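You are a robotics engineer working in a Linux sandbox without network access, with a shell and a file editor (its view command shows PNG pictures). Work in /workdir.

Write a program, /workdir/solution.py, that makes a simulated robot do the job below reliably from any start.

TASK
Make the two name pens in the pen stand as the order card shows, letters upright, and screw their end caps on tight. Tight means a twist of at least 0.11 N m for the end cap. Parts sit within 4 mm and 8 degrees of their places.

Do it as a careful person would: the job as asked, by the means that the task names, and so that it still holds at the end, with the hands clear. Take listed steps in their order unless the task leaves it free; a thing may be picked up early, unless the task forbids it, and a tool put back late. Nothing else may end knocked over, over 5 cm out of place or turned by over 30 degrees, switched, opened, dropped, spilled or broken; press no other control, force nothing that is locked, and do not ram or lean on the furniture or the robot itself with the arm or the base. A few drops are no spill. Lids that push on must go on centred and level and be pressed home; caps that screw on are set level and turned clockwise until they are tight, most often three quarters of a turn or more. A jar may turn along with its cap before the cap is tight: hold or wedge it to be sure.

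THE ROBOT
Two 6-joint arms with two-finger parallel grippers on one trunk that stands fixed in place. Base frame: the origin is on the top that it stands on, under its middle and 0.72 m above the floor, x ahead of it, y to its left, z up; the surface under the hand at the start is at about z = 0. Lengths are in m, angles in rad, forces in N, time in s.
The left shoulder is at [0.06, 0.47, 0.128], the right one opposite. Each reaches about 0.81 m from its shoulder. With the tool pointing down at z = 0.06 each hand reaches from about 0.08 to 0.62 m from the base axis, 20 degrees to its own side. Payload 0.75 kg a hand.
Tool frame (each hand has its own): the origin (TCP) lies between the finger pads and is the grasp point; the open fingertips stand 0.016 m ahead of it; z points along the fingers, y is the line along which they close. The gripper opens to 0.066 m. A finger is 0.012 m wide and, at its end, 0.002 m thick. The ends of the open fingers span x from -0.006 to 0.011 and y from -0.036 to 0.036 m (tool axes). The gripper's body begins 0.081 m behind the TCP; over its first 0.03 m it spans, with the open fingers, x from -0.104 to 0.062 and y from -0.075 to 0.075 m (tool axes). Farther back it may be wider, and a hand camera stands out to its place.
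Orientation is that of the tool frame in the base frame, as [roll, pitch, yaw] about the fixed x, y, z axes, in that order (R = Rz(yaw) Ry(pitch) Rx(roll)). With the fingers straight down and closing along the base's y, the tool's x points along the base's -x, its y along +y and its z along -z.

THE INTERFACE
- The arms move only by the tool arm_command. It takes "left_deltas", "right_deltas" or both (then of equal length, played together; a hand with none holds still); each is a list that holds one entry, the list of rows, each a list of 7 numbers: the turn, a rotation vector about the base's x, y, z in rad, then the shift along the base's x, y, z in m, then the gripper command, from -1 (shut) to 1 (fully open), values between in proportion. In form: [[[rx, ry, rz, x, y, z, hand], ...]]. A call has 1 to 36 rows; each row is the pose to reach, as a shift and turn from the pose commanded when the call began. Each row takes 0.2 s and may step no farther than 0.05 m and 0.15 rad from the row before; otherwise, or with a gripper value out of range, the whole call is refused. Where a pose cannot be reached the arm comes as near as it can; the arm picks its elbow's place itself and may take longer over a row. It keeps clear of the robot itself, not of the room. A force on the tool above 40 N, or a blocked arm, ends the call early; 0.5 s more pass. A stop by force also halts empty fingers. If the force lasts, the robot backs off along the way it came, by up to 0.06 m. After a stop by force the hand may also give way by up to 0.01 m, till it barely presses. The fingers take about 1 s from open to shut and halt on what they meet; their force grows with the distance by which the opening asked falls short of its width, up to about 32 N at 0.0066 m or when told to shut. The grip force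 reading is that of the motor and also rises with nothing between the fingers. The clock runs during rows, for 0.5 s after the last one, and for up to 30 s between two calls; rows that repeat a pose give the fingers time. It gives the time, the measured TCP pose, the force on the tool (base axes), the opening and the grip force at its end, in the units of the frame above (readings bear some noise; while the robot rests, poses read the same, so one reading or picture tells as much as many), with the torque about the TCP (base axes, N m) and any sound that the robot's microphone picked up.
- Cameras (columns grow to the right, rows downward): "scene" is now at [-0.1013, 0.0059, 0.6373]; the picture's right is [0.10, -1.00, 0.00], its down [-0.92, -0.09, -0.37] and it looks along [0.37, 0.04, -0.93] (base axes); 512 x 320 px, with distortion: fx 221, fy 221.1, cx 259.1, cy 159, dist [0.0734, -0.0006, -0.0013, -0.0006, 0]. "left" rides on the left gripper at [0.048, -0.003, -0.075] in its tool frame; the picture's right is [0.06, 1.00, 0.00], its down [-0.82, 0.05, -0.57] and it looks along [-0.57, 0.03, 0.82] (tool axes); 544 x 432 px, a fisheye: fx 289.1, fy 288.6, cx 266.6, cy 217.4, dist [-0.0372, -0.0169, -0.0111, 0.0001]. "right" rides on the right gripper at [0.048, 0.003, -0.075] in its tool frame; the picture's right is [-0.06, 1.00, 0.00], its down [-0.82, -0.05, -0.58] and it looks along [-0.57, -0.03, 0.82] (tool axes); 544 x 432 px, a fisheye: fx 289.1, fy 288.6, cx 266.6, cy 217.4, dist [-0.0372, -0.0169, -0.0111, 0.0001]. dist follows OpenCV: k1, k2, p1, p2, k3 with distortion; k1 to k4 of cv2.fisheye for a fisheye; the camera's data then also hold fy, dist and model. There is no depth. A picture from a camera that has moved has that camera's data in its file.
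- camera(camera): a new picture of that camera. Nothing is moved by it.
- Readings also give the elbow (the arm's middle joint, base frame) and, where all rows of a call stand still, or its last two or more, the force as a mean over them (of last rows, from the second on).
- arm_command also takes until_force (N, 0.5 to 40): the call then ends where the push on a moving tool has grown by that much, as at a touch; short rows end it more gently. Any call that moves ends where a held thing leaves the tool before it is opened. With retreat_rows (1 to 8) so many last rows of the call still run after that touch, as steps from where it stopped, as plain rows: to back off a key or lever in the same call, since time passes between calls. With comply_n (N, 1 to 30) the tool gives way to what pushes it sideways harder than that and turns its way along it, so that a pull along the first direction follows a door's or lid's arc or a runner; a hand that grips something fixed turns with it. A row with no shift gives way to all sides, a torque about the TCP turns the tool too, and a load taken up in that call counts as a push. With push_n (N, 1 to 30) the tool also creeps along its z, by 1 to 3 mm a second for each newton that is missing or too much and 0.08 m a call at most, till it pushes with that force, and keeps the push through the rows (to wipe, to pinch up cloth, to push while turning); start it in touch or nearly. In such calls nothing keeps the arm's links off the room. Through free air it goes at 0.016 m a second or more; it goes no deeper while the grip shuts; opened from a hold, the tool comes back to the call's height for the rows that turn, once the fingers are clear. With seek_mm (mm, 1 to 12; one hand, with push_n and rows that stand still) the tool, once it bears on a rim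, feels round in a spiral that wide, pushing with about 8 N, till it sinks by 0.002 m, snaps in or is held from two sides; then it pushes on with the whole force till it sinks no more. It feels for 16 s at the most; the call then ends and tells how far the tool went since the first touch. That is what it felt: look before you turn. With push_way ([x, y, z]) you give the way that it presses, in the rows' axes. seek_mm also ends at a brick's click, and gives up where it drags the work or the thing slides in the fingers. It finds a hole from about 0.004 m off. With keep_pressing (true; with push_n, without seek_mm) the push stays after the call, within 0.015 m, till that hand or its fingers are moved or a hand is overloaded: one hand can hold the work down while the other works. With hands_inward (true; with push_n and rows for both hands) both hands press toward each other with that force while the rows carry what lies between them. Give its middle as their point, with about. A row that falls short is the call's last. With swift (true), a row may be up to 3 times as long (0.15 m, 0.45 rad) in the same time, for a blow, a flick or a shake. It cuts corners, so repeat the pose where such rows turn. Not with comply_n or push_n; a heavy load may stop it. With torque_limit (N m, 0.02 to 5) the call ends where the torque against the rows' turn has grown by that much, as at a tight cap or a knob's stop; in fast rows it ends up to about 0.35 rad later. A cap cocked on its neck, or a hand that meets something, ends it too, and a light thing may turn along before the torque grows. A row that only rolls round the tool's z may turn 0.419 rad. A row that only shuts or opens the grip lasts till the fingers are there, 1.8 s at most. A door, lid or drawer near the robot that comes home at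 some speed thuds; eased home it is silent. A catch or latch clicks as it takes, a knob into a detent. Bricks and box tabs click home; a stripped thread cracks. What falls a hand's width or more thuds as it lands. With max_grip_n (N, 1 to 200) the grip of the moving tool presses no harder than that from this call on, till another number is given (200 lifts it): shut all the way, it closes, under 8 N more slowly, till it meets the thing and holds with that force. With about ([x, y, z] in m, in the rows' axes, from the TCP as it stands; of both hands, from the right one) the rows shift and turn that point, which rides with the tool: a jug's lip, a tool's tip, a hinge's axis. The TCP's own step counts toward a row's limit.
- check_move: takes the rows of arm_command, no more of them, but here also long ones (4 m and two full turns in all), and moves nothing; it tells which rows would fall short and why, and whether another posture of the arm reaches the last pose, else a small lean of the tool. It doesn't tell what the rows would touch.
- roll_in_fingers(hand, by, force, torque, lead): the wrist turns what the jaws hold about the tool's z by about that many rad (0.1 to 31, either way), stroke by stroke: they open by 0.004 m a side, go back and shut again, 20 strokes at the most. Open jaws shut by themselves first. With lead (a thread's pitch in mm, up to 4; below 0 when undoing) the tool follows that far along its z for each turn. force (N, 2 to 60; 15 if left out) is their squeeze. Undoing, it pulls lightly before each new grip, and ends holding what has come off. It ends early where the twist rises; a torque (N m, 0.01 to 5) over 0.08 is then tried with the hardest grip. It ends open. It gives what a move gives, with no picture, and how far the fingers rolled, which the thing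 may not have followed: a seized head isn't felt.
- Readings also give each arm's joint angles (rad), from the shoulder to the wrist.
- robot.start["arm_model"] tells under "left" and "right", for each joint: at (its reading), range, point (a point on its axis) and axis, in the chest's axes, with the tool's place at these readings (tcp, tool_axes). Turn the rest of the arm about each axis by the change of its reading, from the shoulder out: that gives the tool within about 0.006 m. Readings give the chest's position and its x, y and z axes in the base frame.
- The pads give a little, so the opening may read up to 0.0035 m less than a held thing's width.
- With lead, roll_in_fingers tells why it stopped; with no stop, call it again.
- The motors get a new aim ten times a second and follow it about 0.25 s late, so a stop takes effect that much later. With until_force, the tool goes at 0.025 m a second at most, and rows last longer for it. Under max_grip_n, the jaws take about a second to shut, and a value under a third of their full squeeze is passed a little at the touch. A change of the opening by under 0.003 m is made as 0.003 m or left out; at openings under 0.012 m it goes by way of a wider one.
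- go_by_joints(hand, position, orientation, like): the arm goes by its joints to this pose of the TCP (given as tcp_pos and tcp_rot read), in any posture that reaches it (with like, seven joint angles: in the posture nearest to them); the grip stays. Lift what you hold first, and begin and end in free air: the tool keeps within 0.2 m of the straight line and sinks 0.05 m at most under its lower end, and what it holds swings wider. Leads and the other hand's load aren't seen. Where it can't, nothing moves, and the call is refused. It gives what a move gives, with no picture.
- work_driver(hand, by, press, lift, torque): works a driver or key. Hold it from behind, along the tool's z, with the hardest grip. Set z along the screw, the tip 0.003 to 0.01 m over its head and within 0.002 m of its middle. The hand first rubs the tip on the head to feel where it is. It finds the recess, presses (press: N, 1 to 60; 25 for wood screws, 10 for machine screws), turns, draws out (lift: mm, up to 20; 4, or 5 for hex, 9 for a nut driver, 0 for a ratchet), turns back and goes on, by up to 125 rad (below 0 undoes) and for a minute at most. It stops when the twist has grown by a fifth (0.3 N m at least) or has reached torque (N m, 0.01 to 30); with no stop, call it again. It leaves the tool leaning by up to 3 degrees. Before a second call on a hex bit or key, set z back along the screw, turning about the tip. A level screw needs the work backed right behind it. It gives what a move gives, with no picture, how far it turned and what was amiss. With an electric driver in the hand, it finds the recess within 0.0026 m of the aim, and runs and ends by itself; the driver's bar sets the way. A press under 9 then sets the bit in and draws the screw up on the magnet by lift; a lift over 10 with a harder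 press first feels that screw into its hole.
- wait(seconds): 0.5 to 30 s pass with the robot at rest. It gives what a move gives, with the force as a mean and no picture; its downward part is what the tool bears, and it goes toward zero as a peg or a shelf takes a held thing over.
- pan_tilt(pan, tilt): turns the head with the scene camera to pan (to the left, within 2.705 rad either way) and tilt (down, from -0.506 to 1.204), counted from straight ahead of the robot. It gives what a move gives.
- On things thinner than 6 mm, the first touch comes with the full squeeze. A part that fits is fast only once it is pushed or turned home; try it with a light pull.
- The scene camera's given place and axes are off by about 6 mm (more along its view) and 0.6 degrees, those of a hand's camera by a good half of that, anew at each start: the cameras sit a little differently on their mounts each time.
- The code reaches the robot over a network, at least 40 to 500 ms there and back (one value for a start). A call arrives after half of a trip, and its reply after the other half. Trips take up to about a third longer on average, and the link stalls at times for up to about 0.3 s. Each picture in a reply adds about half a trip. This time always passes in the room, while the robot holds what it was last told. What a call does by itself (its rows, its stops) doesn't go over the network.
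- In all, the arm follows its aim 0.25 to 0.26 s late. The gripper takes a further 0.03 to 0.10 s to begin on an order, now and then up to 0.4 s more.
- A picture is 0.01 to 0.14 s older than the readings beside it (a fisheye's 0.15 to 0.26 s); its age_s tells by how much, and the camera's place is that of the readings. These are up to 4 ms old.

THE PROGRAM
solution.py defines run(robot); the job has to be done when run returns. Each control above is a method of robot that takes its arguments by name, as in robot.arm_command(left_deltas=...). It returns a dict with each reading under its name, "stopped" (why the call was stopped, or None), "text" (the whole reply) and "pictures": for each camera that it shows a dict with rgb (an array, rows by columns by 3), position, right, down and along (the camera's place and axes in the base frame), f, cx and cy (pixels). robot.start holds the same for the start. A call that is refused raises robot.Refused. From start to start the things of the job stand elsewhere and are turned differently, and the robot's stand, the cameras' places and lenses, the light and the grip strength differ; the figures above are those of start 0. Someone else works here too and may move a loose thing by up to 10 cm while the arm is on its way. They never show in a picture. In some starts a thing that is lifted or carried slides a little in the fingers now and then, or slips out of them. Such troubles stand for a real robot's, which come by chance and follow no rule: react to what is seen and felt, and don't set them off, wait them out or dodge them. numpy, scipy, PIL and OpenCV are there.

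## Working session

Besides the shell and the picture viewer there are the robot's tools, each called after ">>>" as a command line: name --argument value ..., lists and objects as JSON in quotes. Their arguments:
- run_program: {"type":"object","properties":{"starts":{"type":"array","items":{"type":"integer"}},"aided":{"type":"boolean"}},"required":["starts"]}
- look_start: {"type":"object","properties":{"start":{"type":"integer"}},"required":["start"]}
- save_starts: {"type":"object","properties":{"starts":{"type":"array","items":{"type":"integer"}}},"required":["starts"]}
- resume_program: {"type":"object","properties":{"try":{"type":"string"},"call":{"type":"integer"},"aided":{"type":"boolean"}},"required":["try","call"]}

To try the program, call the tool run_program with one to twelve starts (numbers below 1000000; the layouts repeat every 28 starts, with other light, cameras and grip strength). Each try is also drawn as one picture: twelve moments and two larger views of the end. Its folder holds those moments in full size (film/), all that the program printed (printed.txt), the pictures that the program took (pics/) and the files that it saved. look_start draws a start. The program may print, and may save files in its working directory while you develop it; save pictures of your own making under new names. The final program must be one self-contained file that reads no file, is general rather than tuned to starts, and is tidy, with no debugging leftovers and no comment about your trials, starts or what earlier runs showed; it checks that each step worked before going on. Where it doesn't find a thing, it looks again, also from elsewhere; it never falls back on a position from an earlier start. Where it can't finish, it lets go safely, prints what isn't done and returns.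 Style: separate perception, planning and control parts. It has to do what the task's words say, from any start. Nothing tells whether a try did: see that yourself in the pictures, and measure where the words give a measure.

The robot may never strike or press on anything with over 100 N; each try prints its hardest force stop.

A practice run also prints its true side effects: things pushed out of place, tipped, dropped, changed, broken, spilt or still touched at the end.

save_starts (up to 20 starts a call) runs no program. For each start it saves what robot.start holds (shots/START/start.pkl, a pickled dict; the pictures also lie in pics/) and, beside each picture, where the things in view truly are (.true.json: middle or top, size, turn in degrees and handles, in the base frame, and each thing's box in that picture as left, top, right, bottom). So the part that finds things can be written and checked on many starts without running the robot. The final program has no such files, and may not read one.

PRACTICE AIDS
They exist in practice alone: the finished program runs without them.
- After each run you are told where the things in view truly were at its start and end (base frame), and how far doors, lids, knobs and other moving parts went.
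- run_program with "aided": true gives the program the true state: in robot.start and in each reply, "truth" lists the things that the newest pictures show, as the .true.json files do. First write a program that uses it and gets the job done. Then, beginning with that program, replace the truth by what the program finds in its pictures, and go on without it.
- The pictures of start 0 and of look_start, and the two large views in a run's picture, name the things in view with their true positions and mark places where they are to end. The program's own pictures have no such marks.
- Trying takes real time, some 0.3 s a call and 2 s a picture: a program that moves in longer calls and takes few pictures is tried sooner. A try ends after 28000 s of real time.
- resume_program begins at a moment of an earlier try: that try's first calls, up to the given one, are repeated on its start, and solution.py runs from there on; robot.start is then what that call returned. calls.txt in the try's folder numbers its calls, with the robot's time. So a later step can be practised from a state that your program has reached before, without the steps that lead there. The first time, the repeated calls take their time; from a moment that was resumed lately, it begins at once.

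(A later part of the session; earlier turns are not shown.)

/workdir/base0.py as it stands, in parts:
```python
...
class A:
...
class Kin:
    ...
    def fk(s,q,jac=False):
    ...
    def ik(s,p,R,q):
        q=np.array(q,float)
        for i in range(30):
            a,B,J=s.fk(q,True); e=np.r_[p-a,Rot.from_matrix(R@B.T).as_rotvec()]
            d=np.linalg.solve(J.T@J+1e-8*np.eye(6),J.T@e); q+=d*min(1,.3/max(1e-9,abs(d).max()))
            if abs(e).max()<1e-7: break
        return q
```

>>> run_program --starts '[2]'

```text
start 2: the program ran to its end; ended at 227 s after 183 calls; force stops 0; side effects: none; picture: runs/006_start2/film.png
truly, at the start (base frame, m): teal pen middle [0.302, -0.265, 0.006], turned 180.0 degrees; letter bead middle [0.365, 0.041, 0.008], turned 6.0 degrees; letter bead middle [0.287, 0.193, 0.008], turned -123.0 degrees; letter bead middle [0.274, 0.147, 0.008], turned -139.0 degrees; letter bead middle [0.163, 0.142, 0.008], turned 24.0 degrees; letter bead middle [0.362, 0.081, 0.008], turned 112.0 degrees; letter bead middle [0.38, -0.049, 0.008], turned -133.0 degrees; pink round bead middle [0.123, -0.031, 0.007], turned 83.0 degrees; purple pen middle [0.376, -0.255, 0.006], turned -179.0 degrees; yellow round bead middle [0.435, 0.027, 0.011], turned 15.0 degrees; letter bead middle [0.336, 0.289, 0.008], turned 173.0 degrees; letter bead middle [0.108, 0.288, 0.008], turned -69.0 degrees; letter bead middle [0.405, 0.157, 0.008], turned 41.0 degrees; letter bead middle [0.275, -0.134, 0.008], turned -150.0 degrees; yellow round bead middle [0.448, -0.118, 0.011], turned 35.0 degrees; end cap middle [0.105, -0.269, 0.007], turned 154.0 degrees
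truly, at the end (base frame, m): teal pen middle [0.302, -0.265, 0.006], turned 180.0 degrees; letter bead middle [0.365, 0.041, 0.008], turned 6.0 degrees; letter bead middle [0.287, 0.193, 0.008], turned -123.0 degrees; letter bead middle [0.274, 0.147, 0.008], turned -139.0 degrees; letter bead middle [0.163, 0.142, 0.008], turned 24.0 degrees; letter bead middle [0.362, 0.081, 0.008], turned 112.0 degrees; letter bead middle [0.38, -0.049, 0.008], turned -133.0 degrees; pink round bead middle [0.123, -0.031, 0.007], turned 83.0 degrees; purple pen middle [0.376, -0.255, 0.006], turned -179.0 degrees; yellow round bead middle [0.435, 0.027, 0.011], turned 15.0 degrees; letter bead middle [0.336, 0.289, 0.008], turned 173.0 degrees; letter bead middle [0.108, 0.288, 0.008], turned -69.0 degrees; letter bead middle [0.405, 0.157, 0.008], turned 41.0 degrees; letter bead middle [0.275, -0.134, 0.008], turned -150.0 degrees; yellow round bead middle [0.448, -0.118, 0.011], turned 35.0 degrees; end cap middle [0.105, -0.269, 0.007], turned 154.0 degrees
86] deg [0.1985 0.4641 0.3859] F [0.3, 4.4, 2.4] w 0.0659 t 165.1 None []
 right cmd [ 0.2889 -0.2936  0.2166] err mm [-1.5537 -2.2601  5.9314] deg [0.6008 0.2597 0.4645] F [1.9, 0.4, 2.3] w 0.0659 t 168.6 None []
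 right cmd [ 0.324  -0.1263  0.203 ] err mm [-1.5164 -2.0131 -0.117 ] deg [-0.3883  1.4837 -0.2726] F [-3.8, -5.0, -2.3] w 0.0659 t 172.5 None []
 right cmd [ 0.2987 -0.1955  0.1341] err mm [-1.8708 -0.851  -1.4886] deg [-0.2952  1.658   0.7732] F [3.6, 4.6, 0.6] w 0.0659 t 175.3 None []
 right cmd [ 0.2095 -0.1     0.1536] err mm [-5.0184 -2.1111  2.2394] deg [ 0.2002  0.9697 -0.1051] F [-3.1, -6.0, -2.0] w 0.0659 t 178.4 None []
 right cmd [ 0.3148 -0.1894  0.2136] err mm [ 0.7332  1.0177 -6.2672] deg [-0.6396  1.7845 -0.0211] F [4.5, 3.7, 1.0] w 0.0659 t 182.0 None []
 right cmd [ 0.1093 -0.199   0.1754] err mm [-0.6502 -0.5796 -0.0539] deg [-0.7002  1.209  -0.103 ] F [1.7, 4.8, 2.1] w 0.0659 t 185.4 None []
 right cmd [ 0.287  -0.299   0.1426] err mm [-2.5461  0.4536  2.5168] deg [0.4795 0.2284 0.375 ] F [-4.3, -3.4, -1.9] w 0.0659 t 190.3 None []
 right cmd [ 0.2732 -0.1037  0.1783] err mm [-0.4015 -3.5699  0.643 ] deg [0.3277 0.2829 0.19  ] F [-2.5, -4.6, -2.2] w 0.0659 t 193.8 None []
 right cmd [ 0.2298 -0.1196  0.2248] err mm [ 1.1851 -3.0254 -7.4236] deg [-1.1124  0.2049  0.4393] F [0.7, 0.2, -3.2] w 0.0659 t 196.6 None []
 right cmd [ 0.2281 -0.0279  0.1737] err mm [-1.8722 -3.8413 -0.5621] deg [-0.2064  0.3346  0.2674] F [-2.0, -6.0, -1.1] w 0.0659 t 199.4 None []
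 right cmd [ 0.2649 -0.1761  0.1817] err mm [ 1.7473  2.9158 -0.8008] deg [0.0136 0.1058 0.0461] F [4.1, 5.4, 0.4] w 0.0659 t 202.7 None []
 right cmd [ 0.2321 -0.088   0.2388] err mm [-0.107  -0.2346  2.0965] deg [-0.5625  1.4556 -0.2962] F [-2.7, -6.9, -2.9] w 0.0659 t 207.5 None []
 right cmd [ 0.2357 -0.1937  0.1105] err mm [-0.7909 -1.9247  2.8185] deg [0.0745 0.7406 0.496 ] F [2.7, 4.9, -0.6] w 0.0659 t 211.6 None []
 right cmd [ 0.3073 -0.0696  0.1258] err mm [-1.1549 -1.3901 -0.8416] deg [-0.1206  1.3706  0.303 ] F [-4.1, -5.1, -1.2] w 0.0659 t 215.1 None []
 right cmd [ 0.2096 -0.0397  0.1009] err mm [ 0.5847 -3.0475 -0.3988] deg [ 0.1878 -0.2358  0.5464] F [-0.6, -6.3, -1.5] w 0.0659 t 219.0 None []
 right cmd [ 0.204  -0.0881  0.1248] err mm [-0.1804  1.5309 -3.0467] deg [-0.6422  1.1941  0.4425] F [2.2, 7.1, -0.4] w 0.0659 t 223.1 None []
 right cmd [ 0.28 -0.4   0.25] err mm [-0.8  0.7  0.2] deg [0.6816 1.0922 0.1424] F [0.5, 0.4, -1.9] w 0.0659 t 227.2 None []
```

```bash
cd /workdir; cat > geo0.py <<'E'
from base0 import *
import json
from scipy.optimize import least_squares
def camR(c): return Rot.from_matrix(np.array([c['right'],c['down'],c['along']]).T).as_matrix()
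def proj(c,X,p=None,R=None):
    if p is None: p=np.array(c['position']);R=camR(c)
    v=(np.atleast_2d(X)-p)@R; k=c['dist']
    if c['model']=='fisheye':
        r=np.hypot(v[:,0],v[:,1]); th=np.arctan2(r,v[:,2]); t2=np.minimum(th,1.15)**2
        d=th*(1+t2*(k[0]+t2*(k[1]+t2*(k[2]+t2*k[3]))))/np.maximum(r,1e-12); x=v[:,0]*d;y=v[:,1]*d
    else:
        a=v[:,0]/v[:,2];b=v[:,1]/v[:,2];r2=a*a+b*b;s=1+r2*(k[0]+r2*(k[1]+r2*k[4]))
        x=a*s+2*k[2]*a*b+k[3]*(r2+2*a*a);y=b*s+k[2]*(r2+2*b*b)+2*k[3]*a*b
    return np.c_[c['cx']+c['f']*x,c['cy']+c['fy']*y]
def truth(s):
    seen={}
    for c in ['scene','left','right']:
        for t in json.load(open(f'shots/{s%28}/pics/000_{c}.true.json'))['things']: seen[(t['name'],tuple(t['centre']))]=t
    return list(seen.values())
def pics(run):
    log=pickle.load(open(run+'/log.pkl','rb')); out=[]; last=None
    for tag,cmd,r in log:
        if cmd is None:
            (h,c),=r['pictures'].items(); out.append((h,c,last,lc))
        else: last=r; lc=cmd
    return out
def topview(c,p,R,z=0,x=(-.05,.55),y=(-.45,.45),res=.001):
    xs=np.arange(x[1],x[0],-res);ys=np.arange(y[1],y[0],-res);X,Y=np.meshgrid(xs,ys,indexing='ij')
    uv=proj(c,np.c_[X.ravel(),Y.ravel(),np.full(X.size,z)],p,R).reshape(*X.shape,2).astype(np.float32)
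    return cv2.remap(c['rgb'],uv[...,0],uv[...,1],cv2.INTER_LINEAR)
E
cat > an2.py <<'E'
from geo0 import *
T=truth(2); X=np.array([t['centre'] for t in T if 'bead' in t['name']])
P=pics('runs/006_start2'); ims=[]
for h,c,r,_ in P[0:6]+P[30:36]:
    im=c['rgb'][...,::-1].copy()
    for u in proj(c,X): cv2.circle(im,(int(u[0]),int(u[1])),4,(0,0,255),1)
    ims.append(im[::-1,::-1])
cv2.imwrite('v/a.png',np.vstack([np.hstack(ims[i*3:i*3+3]) for i in range(4)]))
E
python3 an2.py
```

```text
(no output)
```

View /workdir/v/a.png

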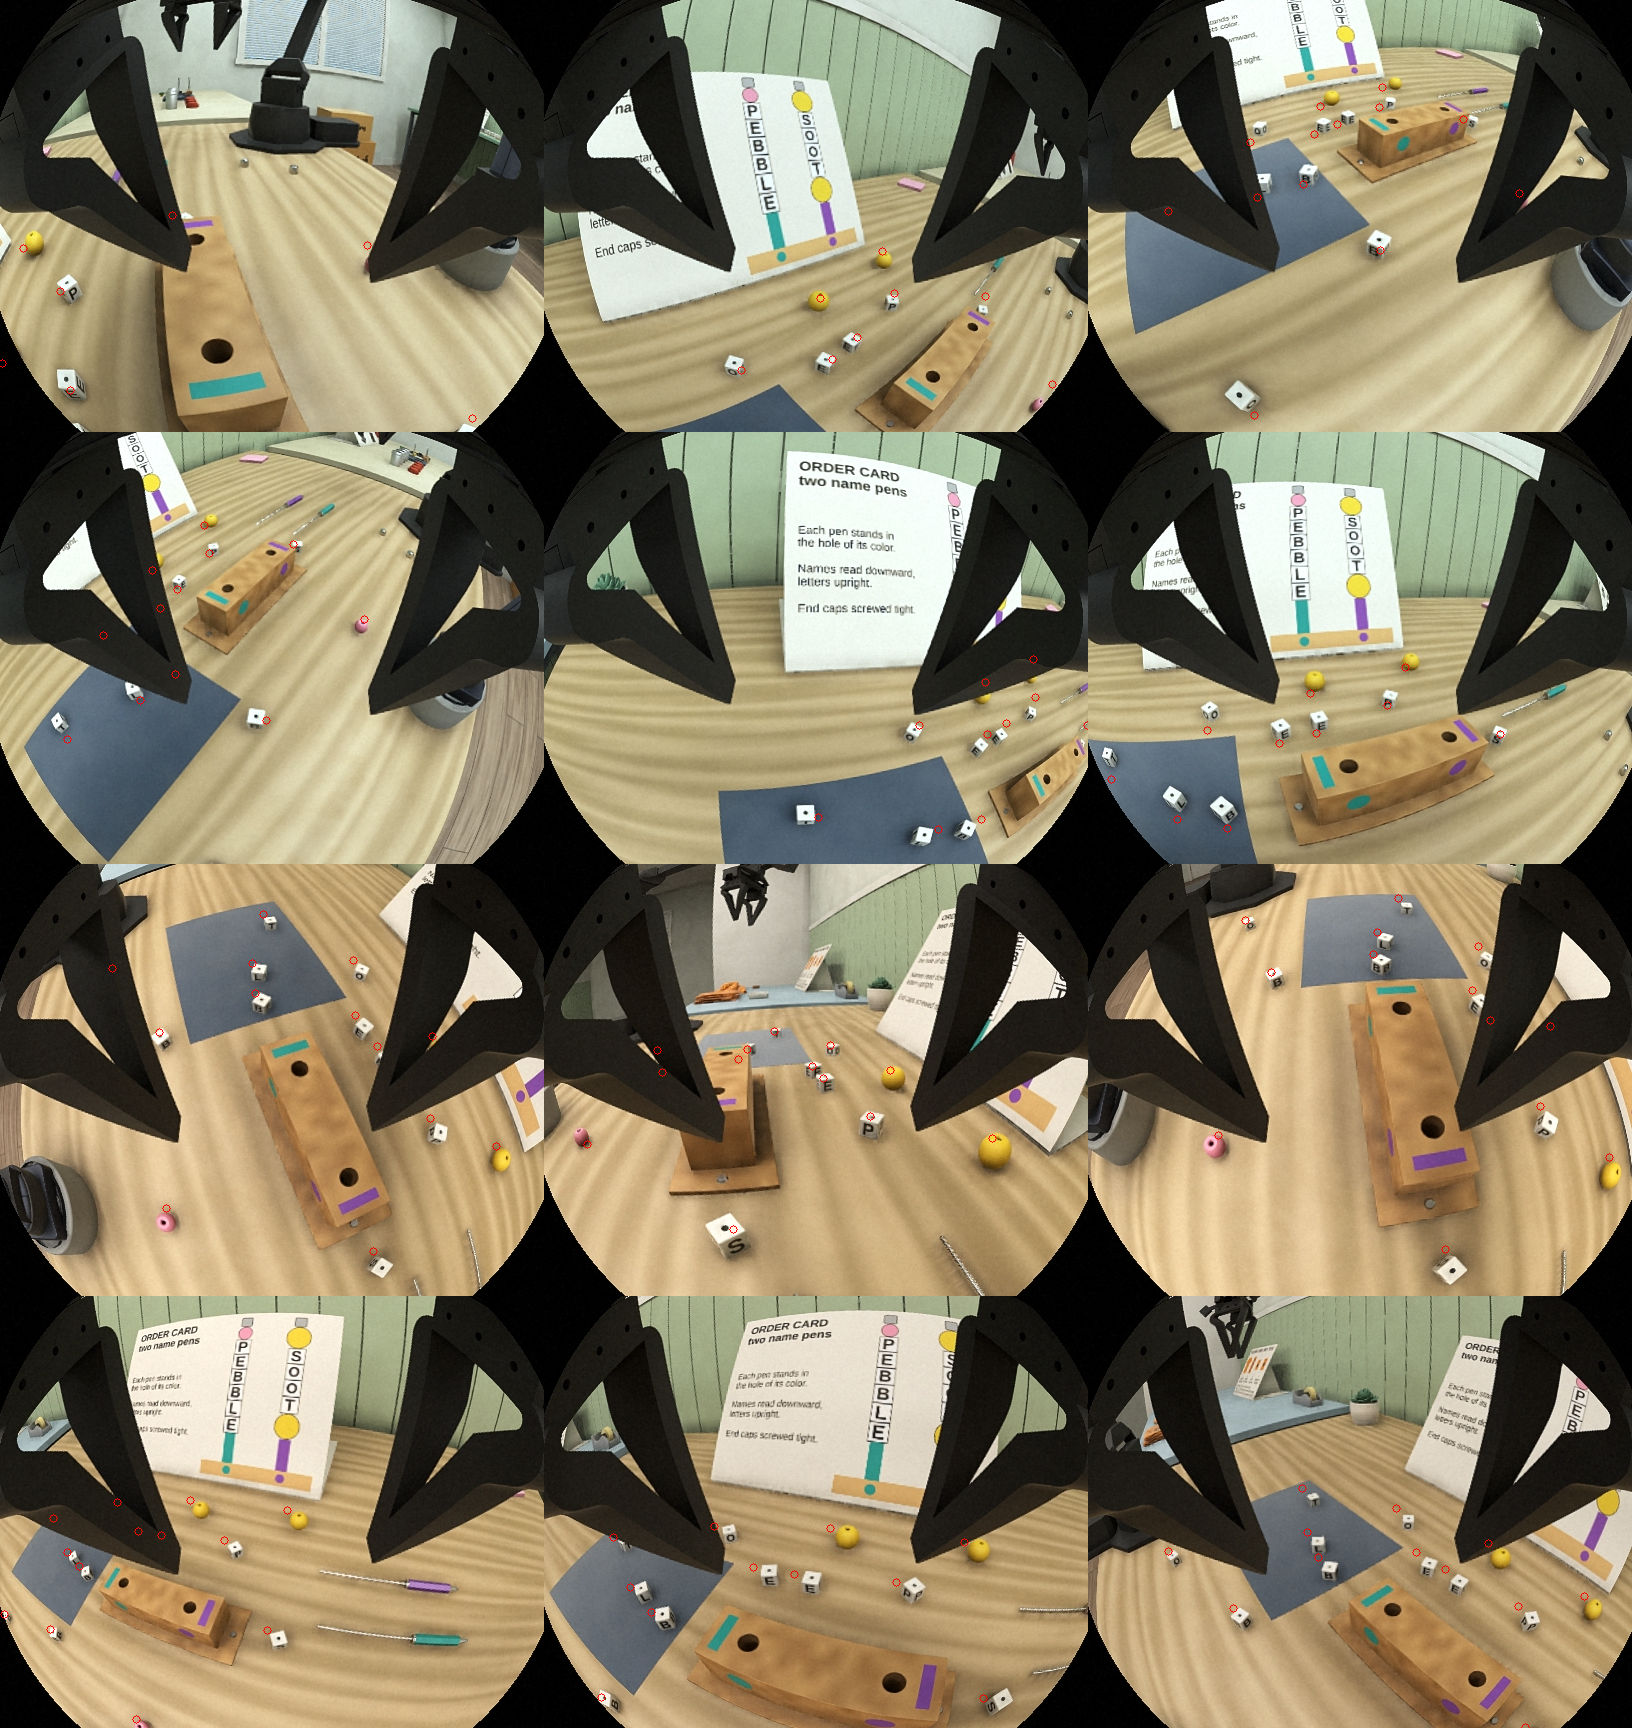

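```bash
cd /workdir; cat > an3.py <<'E'
from geo0 import *
import sys
def blobs(c):
    im=cv2.GaussianBlur(c['rgb'].astype(np.float32),(0,0),.7); R,G,B=im[...,0],im[...,1],im[...,2]
    wood=(R>G)&(G>B*1.1)&(R>90); w=np.median(im[wood],0)
    br=(B+2)/(R+2)/(w[2]/w[0]); gr=(G+2)/(R+2)/(w[1]/w[0])
    out=[]
    for kind,m in (('letter',(br>1.27)&(br<1.9)&(R>w[0]*.6)),('yellow',(br<.55)&(R>w[0]*.55)&(gr>.88)),('pink',(gr<.8)&(br>.9)&(br<1.4)&(R>w[0]*.6))):
        m=cv2.morphologyEx(m.astype(np.uint8),cv2.MORPH_CLOSE,np.ones((3,3),np.uint8))
        for k in cv2.findContours(m,cv2.RETR_EXTERNAL,cv2.CHAIN_APPROX_NONE)[0]:
            hull=cv2.convexHull(k); M=cv2.moments(hull)
            if 30<M['m00']<4000: out.append((kind,M['m10']/M['m00'],M['m01']/M['m00'],M['m00']))
    return out
if __name__=='__main__':
  run=sys.argv[1]; s=int(run.split('start')[1])
  T=[t for t in truth(s) if 'bead' in t['name']]; X=np.array([t['centre'] for t in T]); X[:,2]=[t['size'][2]/2 for t in T]; kinds=[t['name'].split()[0] for t in T]
  P=pics(run); res=[]
  for n,(h,c,r,cmd) in enumerate(P):
    b=blobs(c); p0=np.array(c['position']);R0=camR(c)
    if not b: continue
    U=np.array([x[1:3] for x in b]); A=np.array([x[3] for x in b])
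    exp=np.array([{'letter':1.45*.015**2,'yellow':.026*.024*.8,'pink':.018*.016*.8}[k] for k in kinds])*(c['f']/np.linalg.norm(X-p0,axis=1))**2
    ok=np.array([[k==x[0] for x in b] for k in kinds])&(A[None]/exp[:,None]>.65)&(A[None]/exp[:,None]<1.5)
    best=None
    u0=proj(c,X)
    for i,j in zip(*np.nonzero(ok&(np.linalg.norm(u0[:,None]-U[None],axis=2)<45))):
      for roll in(-.05,0,.05):
        d=U[j]-u0[i]; x=np.array([d[1]/289,-d[0]/289,roll,0,0,0])
        for it,th in enumerate((14,9,6,4)):
            u=proj(c,X,p0+x[3:],R0@Rot.from_rotvec(x[:3]).as_matrix()); D=np.linalg.norm(u[:,None]-U[None],axis=2)+1e3*~ok
            I=np.nonzero(D.min(1)<th)[0]; J=D.argmin(1)[I]
            if len(I)<3: break
            sol=least_squares(lambda x:np.r_[(proj(c,X[I],p0+x[3:],R0@Rot.from_rotvec(x[:3]).as_matrix())-U[J]).ravel(),x[3:]/.02],x,method='lm'); x=sol.x
        else:
            sc=len(I)-sol.cost*.03
            if best is None or sc>best[0]: best=(sc,x,I,J,sol)
    if best is None: print(n,'none'); continue
    sc,x,I,J,sol=best
    res.append((n,h,I,U[J],x))
    sd=np.sqrt(np.diag(np.linalg.inv(sol.jac.T@sol.jac)))
    print(n,h,len(I),'rms %.2f'%np.sqrt(sol.cost/len(I)),'rot',np.degrees(x[:3]).round(1),'pos',(x[3:]*1e3).round(1),'sd',np.degrees(sd[:3]).max().round(1),(sd[3:].max()*1e3).round(1),'q',np.array(r[h+'_joint angles'])[[0,1,3,4,5,6]].round(2))
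  pickle.dump((X,res),open(run+'/pnp.pkl','wb'))
E
time python3 an3.py runs/006_start2
```

```text
0 none
1 left 6 rms 0.36 rot [-2.3  1.7 -3.4] pos [-11.    2.1  -3.7] sd 1.0 6.0 q [ 0.91 -0.18  1.96 -0.04  0.82  0.1 ]
2 none
3 left 4 rms 0.75 rot [-0.4  0.9 -3.4] pos [-9.6 -2.8 -2.7] sd 1.0 4.7 q [ 1.32 -0.24  1.96  0.    1.38  0.2 ]
4 left 4 rms 0.11 rot [ 0.7  0.2 -4.8] pos [0.9 1.5 1.9] sd 1.3 6.7 q [ 0.64 -0.32  2.05 -0.1   1.12  0.35]
5 left 10 rms 0.22 rot [ 1.   1.1 -3.8] pos [-4.7  4.5 -0.9] sd 0.4 2.2 q [ 1.38  0.06  1.8  -0.49  0.97  1.09]
6 left 6 rms 0.24 rot [-0.5  0.5 -4.1] pos [-5.2 -0.2 -0.2] sd 1.0 3.7 q [ 1.2  -0.01  1.88  0.01  1.26  0.16]
7 left 4 rms 0.43 rot [-1.2  2.4 -1.2] pos [-15.2  -1.3  -4.3] sd 2.4 13.6 q [ 1.09  0.51  0.86  0.02  1.8  -0.79]
8 left 4 rms 0.24 rot [ 1.   0.8 -4.2] pos [-1.8 -1.4 -0.6] sd 1.1 6.0 q [ 1.22 -0.13  2.08 -0.02  1.17  0.82]
9 left 3 rms 0.14 rot [-1.9  1.  -4.3] pos [-4.6  5.   1.2] sd 1.3 8.3 q [ 1.3  -0.52  2.15  0.13  0.98 -0.22]
10 left 9 rms 0.26 rot [ 1.4  1.2 -3.4] pos [-5.4  3.8 -1.7] sd 0.6 2.5 q [ 1.42 -0.03  1.86 -0.55  1.12  1.32]
11 left 6 rms 0.33 rot [-1.2  1.4 -3.7] pos [-7.3  0.2 -2.2] sd 0.8 3.5 q [ 1.05 -0.44  2.26 -0.    0.92  0.05]
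12 left 6 rms 0.33 rot [ 0.5 -0.2 -3.8] pos [-4.7 -0.9 -0.5] sd 1.0 5.0 q [ 1.01 -0.12  1.82  0.13  1.59  0.68]
13 left 4 rms 0.40 rot [-4.1  3.2 -0.9] pos [-10.8   1.4 -13.6] sd 0.8 8.2 q [ 0.44 -0.39  2.    0.46  1.38 -1.24]
14 none
15 left 8 rms 1.52 rot [-0.3  1.  -3.8] pos [-7.5  4.7 -1.8] sd 0.5 1.6 q [ 1.15  0.    2.01 -0.48  0.77  0.98]
16 left 8 rms 0.42 rot [ 0.9 -0.5 -4.1] pos [-1.7  0.3  1.3] sd 0.8 4.3 q [1.17 0.1  1.7  0.17 1.54 0.66]
17 left 5 rms 0.31 rot [-0.8  0.2 -4.2] pos [-3.8 -1.3 -2.5] sd 0.8 3.1 q [0.92 0.27 1.69 0.11 1.46 0.32]
18 none
19 left 4 rms 0.35 rot [-5.2  2.1 -1.2] pos [ -2.    7.5 -16.8] sd 0.9 3.6 q [ 0.75 -0.    1.98  0.42  0.8  -0.85]
20 left 9 rms 0.50 rot [-0.7 -1.2 -4.2] pos [-0.5  4.1  0.9] sd 0.5 2.6 q [1.07 0.06 1.56 0.02 1.57 0.1 ]
21 left 6 rms 0.47 rot [ 0.7  0.4 -3.8] pos [-6.1 -1.4 -1.1] sd 0.8 4.6 q [ 1.07 -0.3   2.02 -0.02  1.4   0.85]
22 left 4 rms 2.80 rot [-28.8  -5.7   0.2] pos [ 26.3 113.4 -67. ] sd 1.3 5.4 q [ 1.04 -0.04  1.65  0.06  1.5  -0.67]
23 left 3 rms 0.23 rot [-1.   1.7 -3.7] pos [-9.2 -2.5 -5. ] sd 1.3 3.7 q [ 1.06 -0.06  2.1  -0.03  1.31 -0.22]
24 left 9 rms 0.54 rot [ 1.9 -1.6 -3.7] pos [5.1 4.8 5.3] sd 0.5 2.9 q [1.09 0.48 1.   0.13 1.8  0.77]
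25 left 10 rms 0.51 rot [ 0.8 -0.9 -4. ] pos [-0.4  1.3  3.6] sd 0.5 3.1 q [1.18 0.08 1.44 0.02 1.64 0.5 ]
26 left 6 rms 0.43 rot [-1.   1.1 -2. ] pos [-12.5  -3.1  -4.3] sd 1.7 10.2 q [ 1.2   0.35  1.06 -0.02  1.87 -0.31]
27 left 4 rms 0.20 rot [ 1.8  0.8 -3.8] pos [-4.6  3.7  0. ] sd 1.7 6.7 q [ 1.05 -0.23  2.04 -0.52  1.13  1.27]
28 left 5 rms 0.18 rot [-2.8  1.7 -3.9] pos [-1.3  2.7 -1.3] sd 0.7 3.5 q [ 0.65 -0.26  2.21  0.27  1.01 -0.92]
29 left 7 rms 0.24 rot [ 0.4  0.2 -3.8] pos [-3.3  3.1  0.5] sd 0.5 3.0 q [ 1.21  0.4   1.29 -0.14  1.3   0.82]
30 right 9 rms 0.71 rot [-2.2 -1.2 -1.3] pos [-9.6  9.1 -8.1] sd 0.5 2.4 q [ 1.2   0.64  0.83  0.01  1.89 -0.04]
31 none
32 right 7 rms 0.57 rot [-1.6 -1.5 -1.9] pos [-9.2 10.4 -6.8] sd 0.4 1.6 q [ 1.17  0.4   1.38 -0.01  1.48 -0.3 ]
33 right 6 rms 0.35 rot [-4.4  1.1 -0.7] pos [-12.6   6.1 -11.1] sd 1.1 7.1 q [ 1.13 -0.08  1.65 -0.11  1.47  0.83]
34 right 9 rms 0.40 rot [-3.4  1.7 -0.7] pos [-7.9  7.3 -6.3] sd 0.5 2.5 q [ 1.24  0.36  1.39 -0.29  1.18  0.96]
35 right 9 rms 0.37 rot [-3.1  0.6 -1.7] pos [-8.4  9.  -6. ] sd 0.7 3.5 q [ 1.29  0.25  1.43 -0.12  1.16  0.4 ]
36 right 6 rms 0.39 rot [-4.4  1.2 -1.1] pos [-12.4   6.7 -12.7] sd 1.1 7.1 q [ 1.25 -0.04  1.71 -0.16  1.33  0.83]
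37 none
38 none
39 right 3 rms 2.56 rot [-12.9   5.6  10.6] pos [-46.3 -62.6 -27.4] sd 1.7 17.4 q [ 0.77 -0.2   2.22  0.05  1.11 -0.67]
40 right 8 rms 0.35 rot [-4.   1.6 -0.8] pos [-10.6   6.4 -10.4] sd 0.8 5.7 q [ 1.3  -0.02  1.65 -0.26  1.3   0.9 ]
41 none
42 right 7 rms 0.49 rot [-3.   0.5 -0.9] pos [-8.9 10.6 -6.4] sd 0.8 3.7 q [ 1.27  0.08  1.66 -0.04  1.35  0.72]
43 right 4 rms 0.25 rot [-3.5  2.8  0.8] pos [-3.8 -0.  -6. ] sd 1.0 6.9 q [ 1.6  -0.48  2.1  -0.25  1.3   0.87]
44 right 3 rms 0.19 rot [-3.5  0.9 -2.5] pos [-3.8  6.  -1.3] sd 1.7 11.6 q [ 0.72 -0.61  2.24 -0.13  0.93  0.25]
45 right 5 rms 0.48 rot [-1.3 -2.6 -3.5] pos [-13.    6.1  -7.8] sd 1.7 10.3 q [ 0.87  0.2   1.41  0.11  1.47 -0.8 ]
46 none
47 right 6 rms 0.42 rot [-1.8 -1.4 -1.5] pos [-9.3 11.1 -7.6] sd 1.2 6.6 q [ 1.2   0.27  1.47 -0.01  1.6  -0.14]
48 right 4 rms 0.34 rot [-1.2 -1.7 -3.5] pos [-8.2  5.5 -6. ] sd 1.7 10.3 q [ 0.74 -0.02  1.67  0.18  1.36 -0.83]
49 none
50 none
51 right 6 rms 0.37 rot [-4.2  1.7 -0.9] pos [-9.9  5.8 -8.6] sd 1.1 5.2 q [ 1.15  0.05  1.72 -0.26  1.13  0.86]
52 right 7 rms 0.40 rot [-3.9  1.5 -0.6] pos [-10.7   6.7  -8.4] sd 1.1 6.2 q [ 1.24 -0.04  1.69 -0.26  1.3   0.9 ]
53 right 9 rms 0.35 rot [-3.4  2.1 -0.5] pos [-8.7  5.5 -7.8] sd 0.6 3.6 q [ 1.33  0.25  1.46 -0.29  1.25  1.06]
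54 right 4 rms 0.51 rot [-4.1  1.  -0.5] pos [ -9.9   3.8 -10.5] sd 1.7 8.6 q [0.93 0.06 1.66 0.06 1.48 0.73]
55 right 6 rms 0.43 rot [-0.4 -3.3 -2.7] pos [-19.4   9.1 -10.7] sd 1.0 5.3 q [ 1.19  0.32  1.11 -0.09  1.86 -0.74]
56 right 4 rms 0.16 rot [-2.8  1.9 -1.1] pos [-3.2  5.1 -3.3] sd 0.9 6.0 q [ 1.08 -0.22  2.24 -0.17  0.81  0.5 ]
57 right 5 rms 0.46 rot [-1.  -2.3 -3.9] pos [-11.7   9.5  -7.1] sd 1.0 4.4 q [ 0.95  0.3   1.53  0.17  1.15 -0.7 ]
58 right 7 rms 0.38 rot [-3.   2.3 -0.7] pos [-6.6  4.9 -7.7] sd 0.8 3.5 q [ 1.31  0.29  1.63 -0.2   1.09  1.02]
59 right 3 rms 0.19 rot [-2.6  0.2 -2.3] pos [-2.1  5.7 -5. ] sd 2.5 10.7 q [ 1.14  0.08  1.86  0.18  0.99 -0.61]
real	0m4.582s
user	0m4.604s
sys	0m0.204s
```

```bash
cd /workdir; cat > an4.py <<'E'
from geo0 import *
import sys
run=sys.argv[1]; s=int(run.split('start')[1])
st=pickle.load(open(f'shots/{s}/start.pkl','rb')); P=pics(run); X,res=pickle.load(open(run+'/pnp.pkl','rb'))
rv=lambda v:Rot.from_rotvec(v).as_matrix()
for h in('left','right'):
    K=Kin(st['arm_model'][h],np.array(st['chest position'])); D=[]
    for n,hh,I,U,x in res:
        if hh!=h or abs(x[:3]).max()>.12 or len(I)<4: continue
        _,c,r,cmd=P[n]; p=np.array(r[h+'_tcp_pos']);R=Rot.from_euler('xyz',r[h+'_tcp_rot']).as_matrix()
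        q=K.ik(p,R,np.array(r[h+'_joint angles'])[K.idx]); qc=K.ik(*cmd[h],q); J=K.fk(q,True)[2]
        D.append(dict(n=n,c=c,I=I,U=U,p=p,R=R,q=q,J=J,e=qc-q,cp=R.T@(c['position']-p),cR=R.T@camR(c),x=x))
    print(h,'cam in tool',np.mean([d['cp'] for d in D],0),np.std([d['cp'] for d in D],0),np.mean([d['cR'] for d in D],0).T.ravel())
    def grav(d):
        # gravity torque proxies
        J=d['J']; w=d['p']-d['R'][:,2]*.12
        return np.array([np.cross(J[3:,j],w-d['p'])[2]+J[2,j] for j in range(6)])
    def model(name,t,d):
        dq=np.zeros(6); w=np.zeros(3); dp=np.zeros(3); k=6
        for m in name.split():
            if m=='off': dq+=t[k:k+6];k+=6
            if m=='grav': dq+=t[k:k+6]*grav(d)*3;k+=6
            if m=='lin': dq+=t[k:k+6]*(d['q']-D[0]['q']);k+=6
            if m=='back': dq+=t[k:k+6]*np.tanh(d['e']/.004);k+=6
            if m=='baserot': w+=t[k:k+3];k+=3
            if m=='basepos': dp+=t[k:k+3]*.3;k+=3
            if m=='tiprot': w+=d['J'][3:]@t[k:k+6];k+=6
            if m=='tipgrav': w+=d['J'][3:]@(t[k:k+6]*grav(d)*3);k+=6
        p,R=K.fk(d['q']+dq); p=p+dp; R=rv(w)@R
        return p+R@(d['cp']+t[:3]*.3),R@d['cR']@rv(t[3:6]),k
    for name in ['','baserot','baserot basepos','off','off grav','off lin','off back','off baserot','off baserot basepos','off tiprot','off grav back','off grav baserot basepos','off grav lin back']:
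        k=model(name,np.zeros(99),D[0])[2]
        def f(t): return np.r_[np.concatenate([(proj(d['c'],X[d['I']],*model(name,t,d)[:2])-d['U']).ravel() for d in D]),t/.05]
        sol=least_squares(f,np.zeros(k),loss='soft_l1'); r=sol.fun[:-k]
        print(' ',name,'| rms %.2f med %.2f'%(np.sqrt(np.mean(r**2)),np.median(abs(r))),'mount',(sol.x[:3]*300).round(1),np.degrees(sol.x[3:6]).round(1),np.degrees(sol.x[6:]).round(1).tolist())
E
time python3 an4.py runs/006_start2
```

```text
left cam in tool [ 0.0476 -0.003  -0.0737] [0.0004 0.0003 0.0001] [ 0.0598  0.9982 -0.0005 -0.8165  0.0486 -0.5753 -0.5742  0.0348  0.818 ]
   | rms 5.88 med 3.64 mount [4.3 1.1 1.5] [ 0.  -0.2 -3. ] []
  baserot | rms 2.47 med 1.22 mount [ 2.4  3.8 -3.9] [-0.2  0.   0. ] [-2.9, 3.2, 3.1]
  baserot basepos | rms 2.44 med 1.22 mount [ 3.4  4.  -4.4] [-0.4 -0.   0. ] [-2.7, 3.4, 3.1, 0.2, -0.1, -0.1]
  off | rms 1.40 med 0.51 mount [ 0.5  2.  -1.3] [-0.1  0.3 -0.8] [-0.8, -0.8, 1.0, 2.6, -1.2, 1.1]
  off grav | rms 1.36 med 0.45 mount [-0.7  0.6 -2. ] [ 0.1  0.5 -0.8] [-0.9, -1.6, 1.2, 2.6, -1.5, 0.9, -0.0, -0.5, -0.3, 0.4, 1.4, 0.0]
  off lin | rms 1.31 med 0.40 mount [-1.1 -0.2 -1.9] [ 0.   0.6 -0.8] [-1.0, -1.2, 1.5, 2.6, -1.5, 0.8, 0.5, 0.3, -0.1, 0.1, 0.0, 0.2]
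  off back | rms 1.37 med 0.48 mount [ 0.5  1.4 -1.3] [-0.   0.3 -0.7] [-0.9, -0.8, 1.0, 2.6, -1.2, 1.2, 0.0, 0.0, -0.0, -0.1, 0.0, -0.1]
  off baserot | rms 1.31 med 0.46 mount [ 1.2  2.9 -0.8] [-0.3 -0.  -0.6] [-0.6, -0.8, 1.0, 2.6, -1.3, 1.1, 0.5, 0.1, 0.6]
  off baserot basepos | rms 1.28 med 0.34 mount [-2.3  0.9 -2. ] [ 0.2  0.3 -0.7] [-0.7, -0.6, 0.7, 2.7, -1.4, 1.1, 0.1, -0.4, 0.3, -0.5, 0.7, -0.2]
  off tiprot | rms 1.32 med 0.45 mount [ 1.   1.9 -1.6] [-0.2  0.6 -1.4] [-0.6, -0.7, 0.9, 2.2, -1.2, 3.0, -0.9, 0.1, 0.1, 0.3, -0.1, -3.1]
  off grav back | rms 1.34 med 0.45 mount [-0.5  0.6 -2. ] [ 0.1  0.5 -0.8] [-0.9, -1.5, 1.4, 2.6, -1.5, 0.9, 0.0, -0.4, -0.1, 0.4, 1.2, 0.0, 0.0, -0.0, 0.0, -0.0, 0.0, -0.1]
  off grav baserot basepos | rms 1.25 med 0.35 mount [-2.5  1.1 -3.9] [ 0.3  0.3 -0.7] [-0.7, -0.5, 0.4, 2.7, -1.3, 1.0, -0.0, 0.0, -0.4, 1.6, 1.7, 0.0, 0.1, -0.5, 0.2, -0.5, 0.7, -0.6]
  off grav lin back | rms 1.27 med 0.39 mount [-0.4  0.3 -2. ] [-0.   0.5 -0.7] [-1.0, 0.6, 0.2, 2.6, -1.3, 1.0, -0.0, 1.8, -1.3, -0.1, 1.3, 0.0, 0.5, 1.7, -0.1, 0.1, -0.1, 0.2, 0.0, 0.0, -0.0, -0.0, 0.0, -0.1]
right cam in tool [ 0.0474  0.0026 -0.0745] [0.0003 0.0003 0.0002] [-0.0594  0.9982  0.0007 -0.8162 -0.0482 -0.5757 -0.5747 -0.0347  0.8176]
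   | rms 5.27 med 2.43 mount [-0.9  4.5 -1.8] [-1.8  1.9 -0.9] []
  baserot | rms 2.71 med 1.53 mount [-4.6  6.9  3.8] [ 1.  -0.1 -0.6] [3.1, -2.4, 1.6]
  baserot basepos | rms 2.05 med 0.88 mount [-0.2 -4.   0.7] [-0.2  1.4  0.3] [0.6, -3.3, 0.8, -1.3, 2.2, -0.7]
  off | rms 1.25 med 0.62 mount [-0.   1.5  3.9] [-0.7 -0.2  0.2] [1.1, 0.1, 0.0, -1.1, -1.9, -0.5]
  off grav | rms 1.21 med 0.67 mount [-0.7  2.6  2.6] [-0.6 -0.3  0. ] [1.1, -0.1, 0.9, -1.1, -2.1, -0.4, -0.0, -0.2, 0.7, -0.3, 1.2, -0.0]
  off lin | rms 1.16 med 0.63 mount [-1.6  2.5  4.2] [-0.5 -0.3  0. ] [1.1, -0.5, 1.3, -1.1, -2.7, -0.3, 0.4, -0.1, -0.4, 0.4, -0.1, 0.0]
  off back | rms 1.20 med 0.63 mount [-0.9  2.3  3.5] [-0.7 -0.2  0.2] [1.2, -0.0, 0.3, -1.2, -2.1, -0.2, -0.1, 0.0, 0.0, 0.0, 0.1, -0.2]
  off baserot | rms 1.17 med 0.65 mount [-0.   0.6  4.3] [-0.7  0.1  0.1] [1.3, -0.1, 0.3, -1.2, -2.3, -0.8, -0.4, -0.1, -1.0]
  off baserot basepos | rms 0.65 med 0.44 mount [-1.9 -1.5  4.6] [-0.5  0.2  0.2] [-0.2, 0.3, -0.6, -0.7, -2.2, -0.2, -1.0, -1.2, 0.9, -3.0, 0.4, -0.4]
  off tiprot | rms 1.07 med 0.61 mount [-0.8 -0.8  3.8] [-0.5  1.  -0.9] [0.8, -0.2, 0.5, 0.4, -2.4, -2.6, -0.3, -0.0, -0.0, -2.2, 0.1, 3.4]
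  off grav back | rms 1.16 med 0.62 mount [-1.5  3.2  2.7] [-0.7 -0.4  0.1] [1.2, -0.3, 1.1, -1.1, -2.3, -0.2, -0.0, -0.2, 0.6, -1.3, 1.2, -0.0, -0.1, 0.0, 0.0, 0.0, 0.1, -0.3]
  off grav baserot basepos | rms 0.64 med 0.41 mount [-1.9 -1.6  3.5] [-0.5  0.2  0.2] [-0.3, 1.2, -0.9, -0.6, -2.0, -0.2, 0.0, 0.3, 0.1, 0.8, 0.2, -0.0, -0.9, -1.3, 1.1, -3.2, 0.2, -0.3]
  off grav lin back | rms 1.08 med 0.61 mount [-1.   2.4  2.2] [-0.8 -0.4  0.2] [1.4, 2.2, 1.6, -1.1, -2.8, -0.1, -0.0, 1.7, 0.1, -0.2, 0.6, -0.0, 0.4, 0.5, -0.9, 0.5, -0.4, 0.2, -0.1, 0.0, 0.0, 0.1, 0.0, -0.3]
real	0m18.139s
user	0m19.376s
sys	0m0.080s
```

```bash
cd /workdir; cat > cal0.py <<'E'
rv=lambda v:Rot.from_rotvec(v).as_matrix()
CAMP={'left':np.array([.0476,-.003,-.0737]),'right':np.array([.0474,.0026,-.0745])}
CAMR={'left':Rot.from_matrix(np.array([[0.0598,0.9982,-0.0005],[-0.8165,0.0486,-0.5753],[-0.5742,0.0348,0.818]]).T).as_matrix(),'right':Rot.from_matrix(np.array([[-0.0594,0.9982,0.0007],[-0.8162,-0.0482,-0.5757],[-0.5747,-0.0347,0.8176]]).T).as_matrix()}
SIG=np.r_[[.003]*3,[.006]*3,[.02]*6,[.015]*3,[.01]*3]
def true_tool(K,t,q):
    p,R=K.fk(q+t[6:12]); B=rv(t[12:15]); o=K.pt[0]
    return o+B@(p-o)+t[15:18],B@R
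def true_cam(K,h,t,q):
    p,R=true_tool(K,t,q); return p+R@(CAMP[h]+t[:3]),R@CAMR[h]@rv(t[3:6])
def q_for(K,t,p,R,q):
    B=rv(t[12:15]); o=K.pt[0]
    return K.ik(o+B.T@(p-o-t[15:18]),B.T@R,q+t[6:12])-t[6:12]
def q_read(K,h,r): return K.ik(np.array(r[h+'_tcp_pos']),Rot.from_euler('xyz',r[h+'_tcp_rot']).as_matrix(),np.array(r[h+'_joint angles'])[K.idx])
E
cat > an5.py <<'E'
from geo0 import *
exec(open('cal0.py').read())
from an3 import blobs
run='runs/006_start2'; st=pickle.load(open(f'shots/2/start.pkl','rb')); P=pics(run); X,res=pickle.load(open(run+'/pnp.pkl','rb'))
K={h:Kin(st['arm_model'][h],np.array(st['chest position'])) for h in('left','right')}
Q=[q_read(K[h],h,r) for h,c,r,_ in P]
obs=[(n,I,U) for n,h,I,U,x in res if abs(x[:3]).max()<.12 and len(I)>=4]
T={}
for h in K:
    f=lambda t:np.r_[np.concatenate([(proj(P[n][1],X[I],*true_cam(K[h],h,t,Q[n]))-U).ravel() for n,I,U in obs if P[n][0]==h])/.5,t/SIG]
    T[h]=least_squares(f,np.zeros(18),loss='soft_l1').x; print(h,T[h].round(4).tolist())
# dark holes
pts=[]
for n,(h,c,r,_) in enumerate(P):
    p,R=true_cam(K[h],h,T[h],Q[n]); g=c['rgb'][...,0]
    for k,hole in enumerate([(.268,.035,.04),(.268,-.065,.04)]):
        u=proj(c,np.array(hole),p,R)[0]; d=np.linalg.norm(hole-p)
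        for ct in cv2.findContours((g<95).astype(np.uint8),cv2.RETR_LIST,cv2.CHAIN_APPROX_NONE)[0]:
            if len(ct)<15 or len(ct)>150: continue
            e=cv2.fitEllipse(ct)
            if np.linalg.norm(np.array(e[0])-u)<.02/d*289 and abs(cv2.contourArea(ct)/(np.pi/4*e[1][0]*e[1][1])-1)<.05 and .01<(e[1][1]+1)/289*d<.018: pts.append((k,n,np.array(e[0]),(e[1][1]+1)/289*d,p,R))
for k in(0,1):
    o=[x for x in pts if x[0]==k]
    s=least_squares(lambda X:np.concatenate([proj(P[x[1]][1],X,x[4],x[5])[0]-x[2] for x in o]),[.27,0,.04],loss='soft_l1'); print(k,len(o),s.x,np.median(abs(s.fun)),np.median([x[3] for x in o]))
pickle.dump(T,open('T2.pkl','wb'))
def tv(n,z,x,y,res):
    h,c,r,_=P[n]; return topview(c,*true_cam(K[h],h,T[h],Q[n]),z=z,x=x,y=y,res=res)[...,::-1]
a=np.hstack([tv(n,.04,(.22,.32),(-.125,.125),1/3000) for n in (32,34)]); b=np.hstack([tv(n,.0,(.22,.32),(-.125,.125),1/3000) for n in (30,34)])
c_=np.hstack([tv(n,.0055,(.27,.40),(-.39,-.14),1/3000) for n in (33,54)])
o=np.vstack([a[:,:1500],b[:,:1500],c_[:,:1500]]).copy()
for x in range(0,1500,30): cv2.line(o,(x,0),(x,12 if x%150 else 25),(0,0,255));cv2.line(o,(x,600),(x,612 if x%150 else 625),(0,0,255))
cv2.imwrite('v/a.png',o)
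E
python3 an5.py
```

```text
left [-0.0023, 0.0007, -0.0037, 0.0058, 0.0014, -0.0011, -0.0095, 0.005, 0.0104, 0.046, -0.0248, 0.0332, -0.0084, -0.0189, 0.0051, -0.0024, 0.0034, -0.0046]
right [-0.0024, -0.0006, 0.0035, -0.0034, 0.003, 0.0009, 0.0014, -0.0031, -0.005, -0.0242, -0.038, -0.0112, -0.0109, -0.0155, 0.0008, -0.0133, 0.0016, -0.0046]Traceback (most recent call last):
  File "/workdir/an5.py", line 21, in <module>
    if np.linalg.norm(np.array(e[0])-u)<.02/d*289 and abs(cv2.contourArea(ct)/(np.pi/4*e[1][0]*e[1][1])-1)<.05 and .01<(e[1][1]+1)/289*d<.018: pts.append((k,n,np.array(e[0]),(e[1][1]+1)/289*d,p,R))
                                                          ~~~~~~~~~~~~~~~~~~~^^~~~~~~~~~~~~~~~~~~~~~~~~
ZeroDivisionError: float division by zero
```

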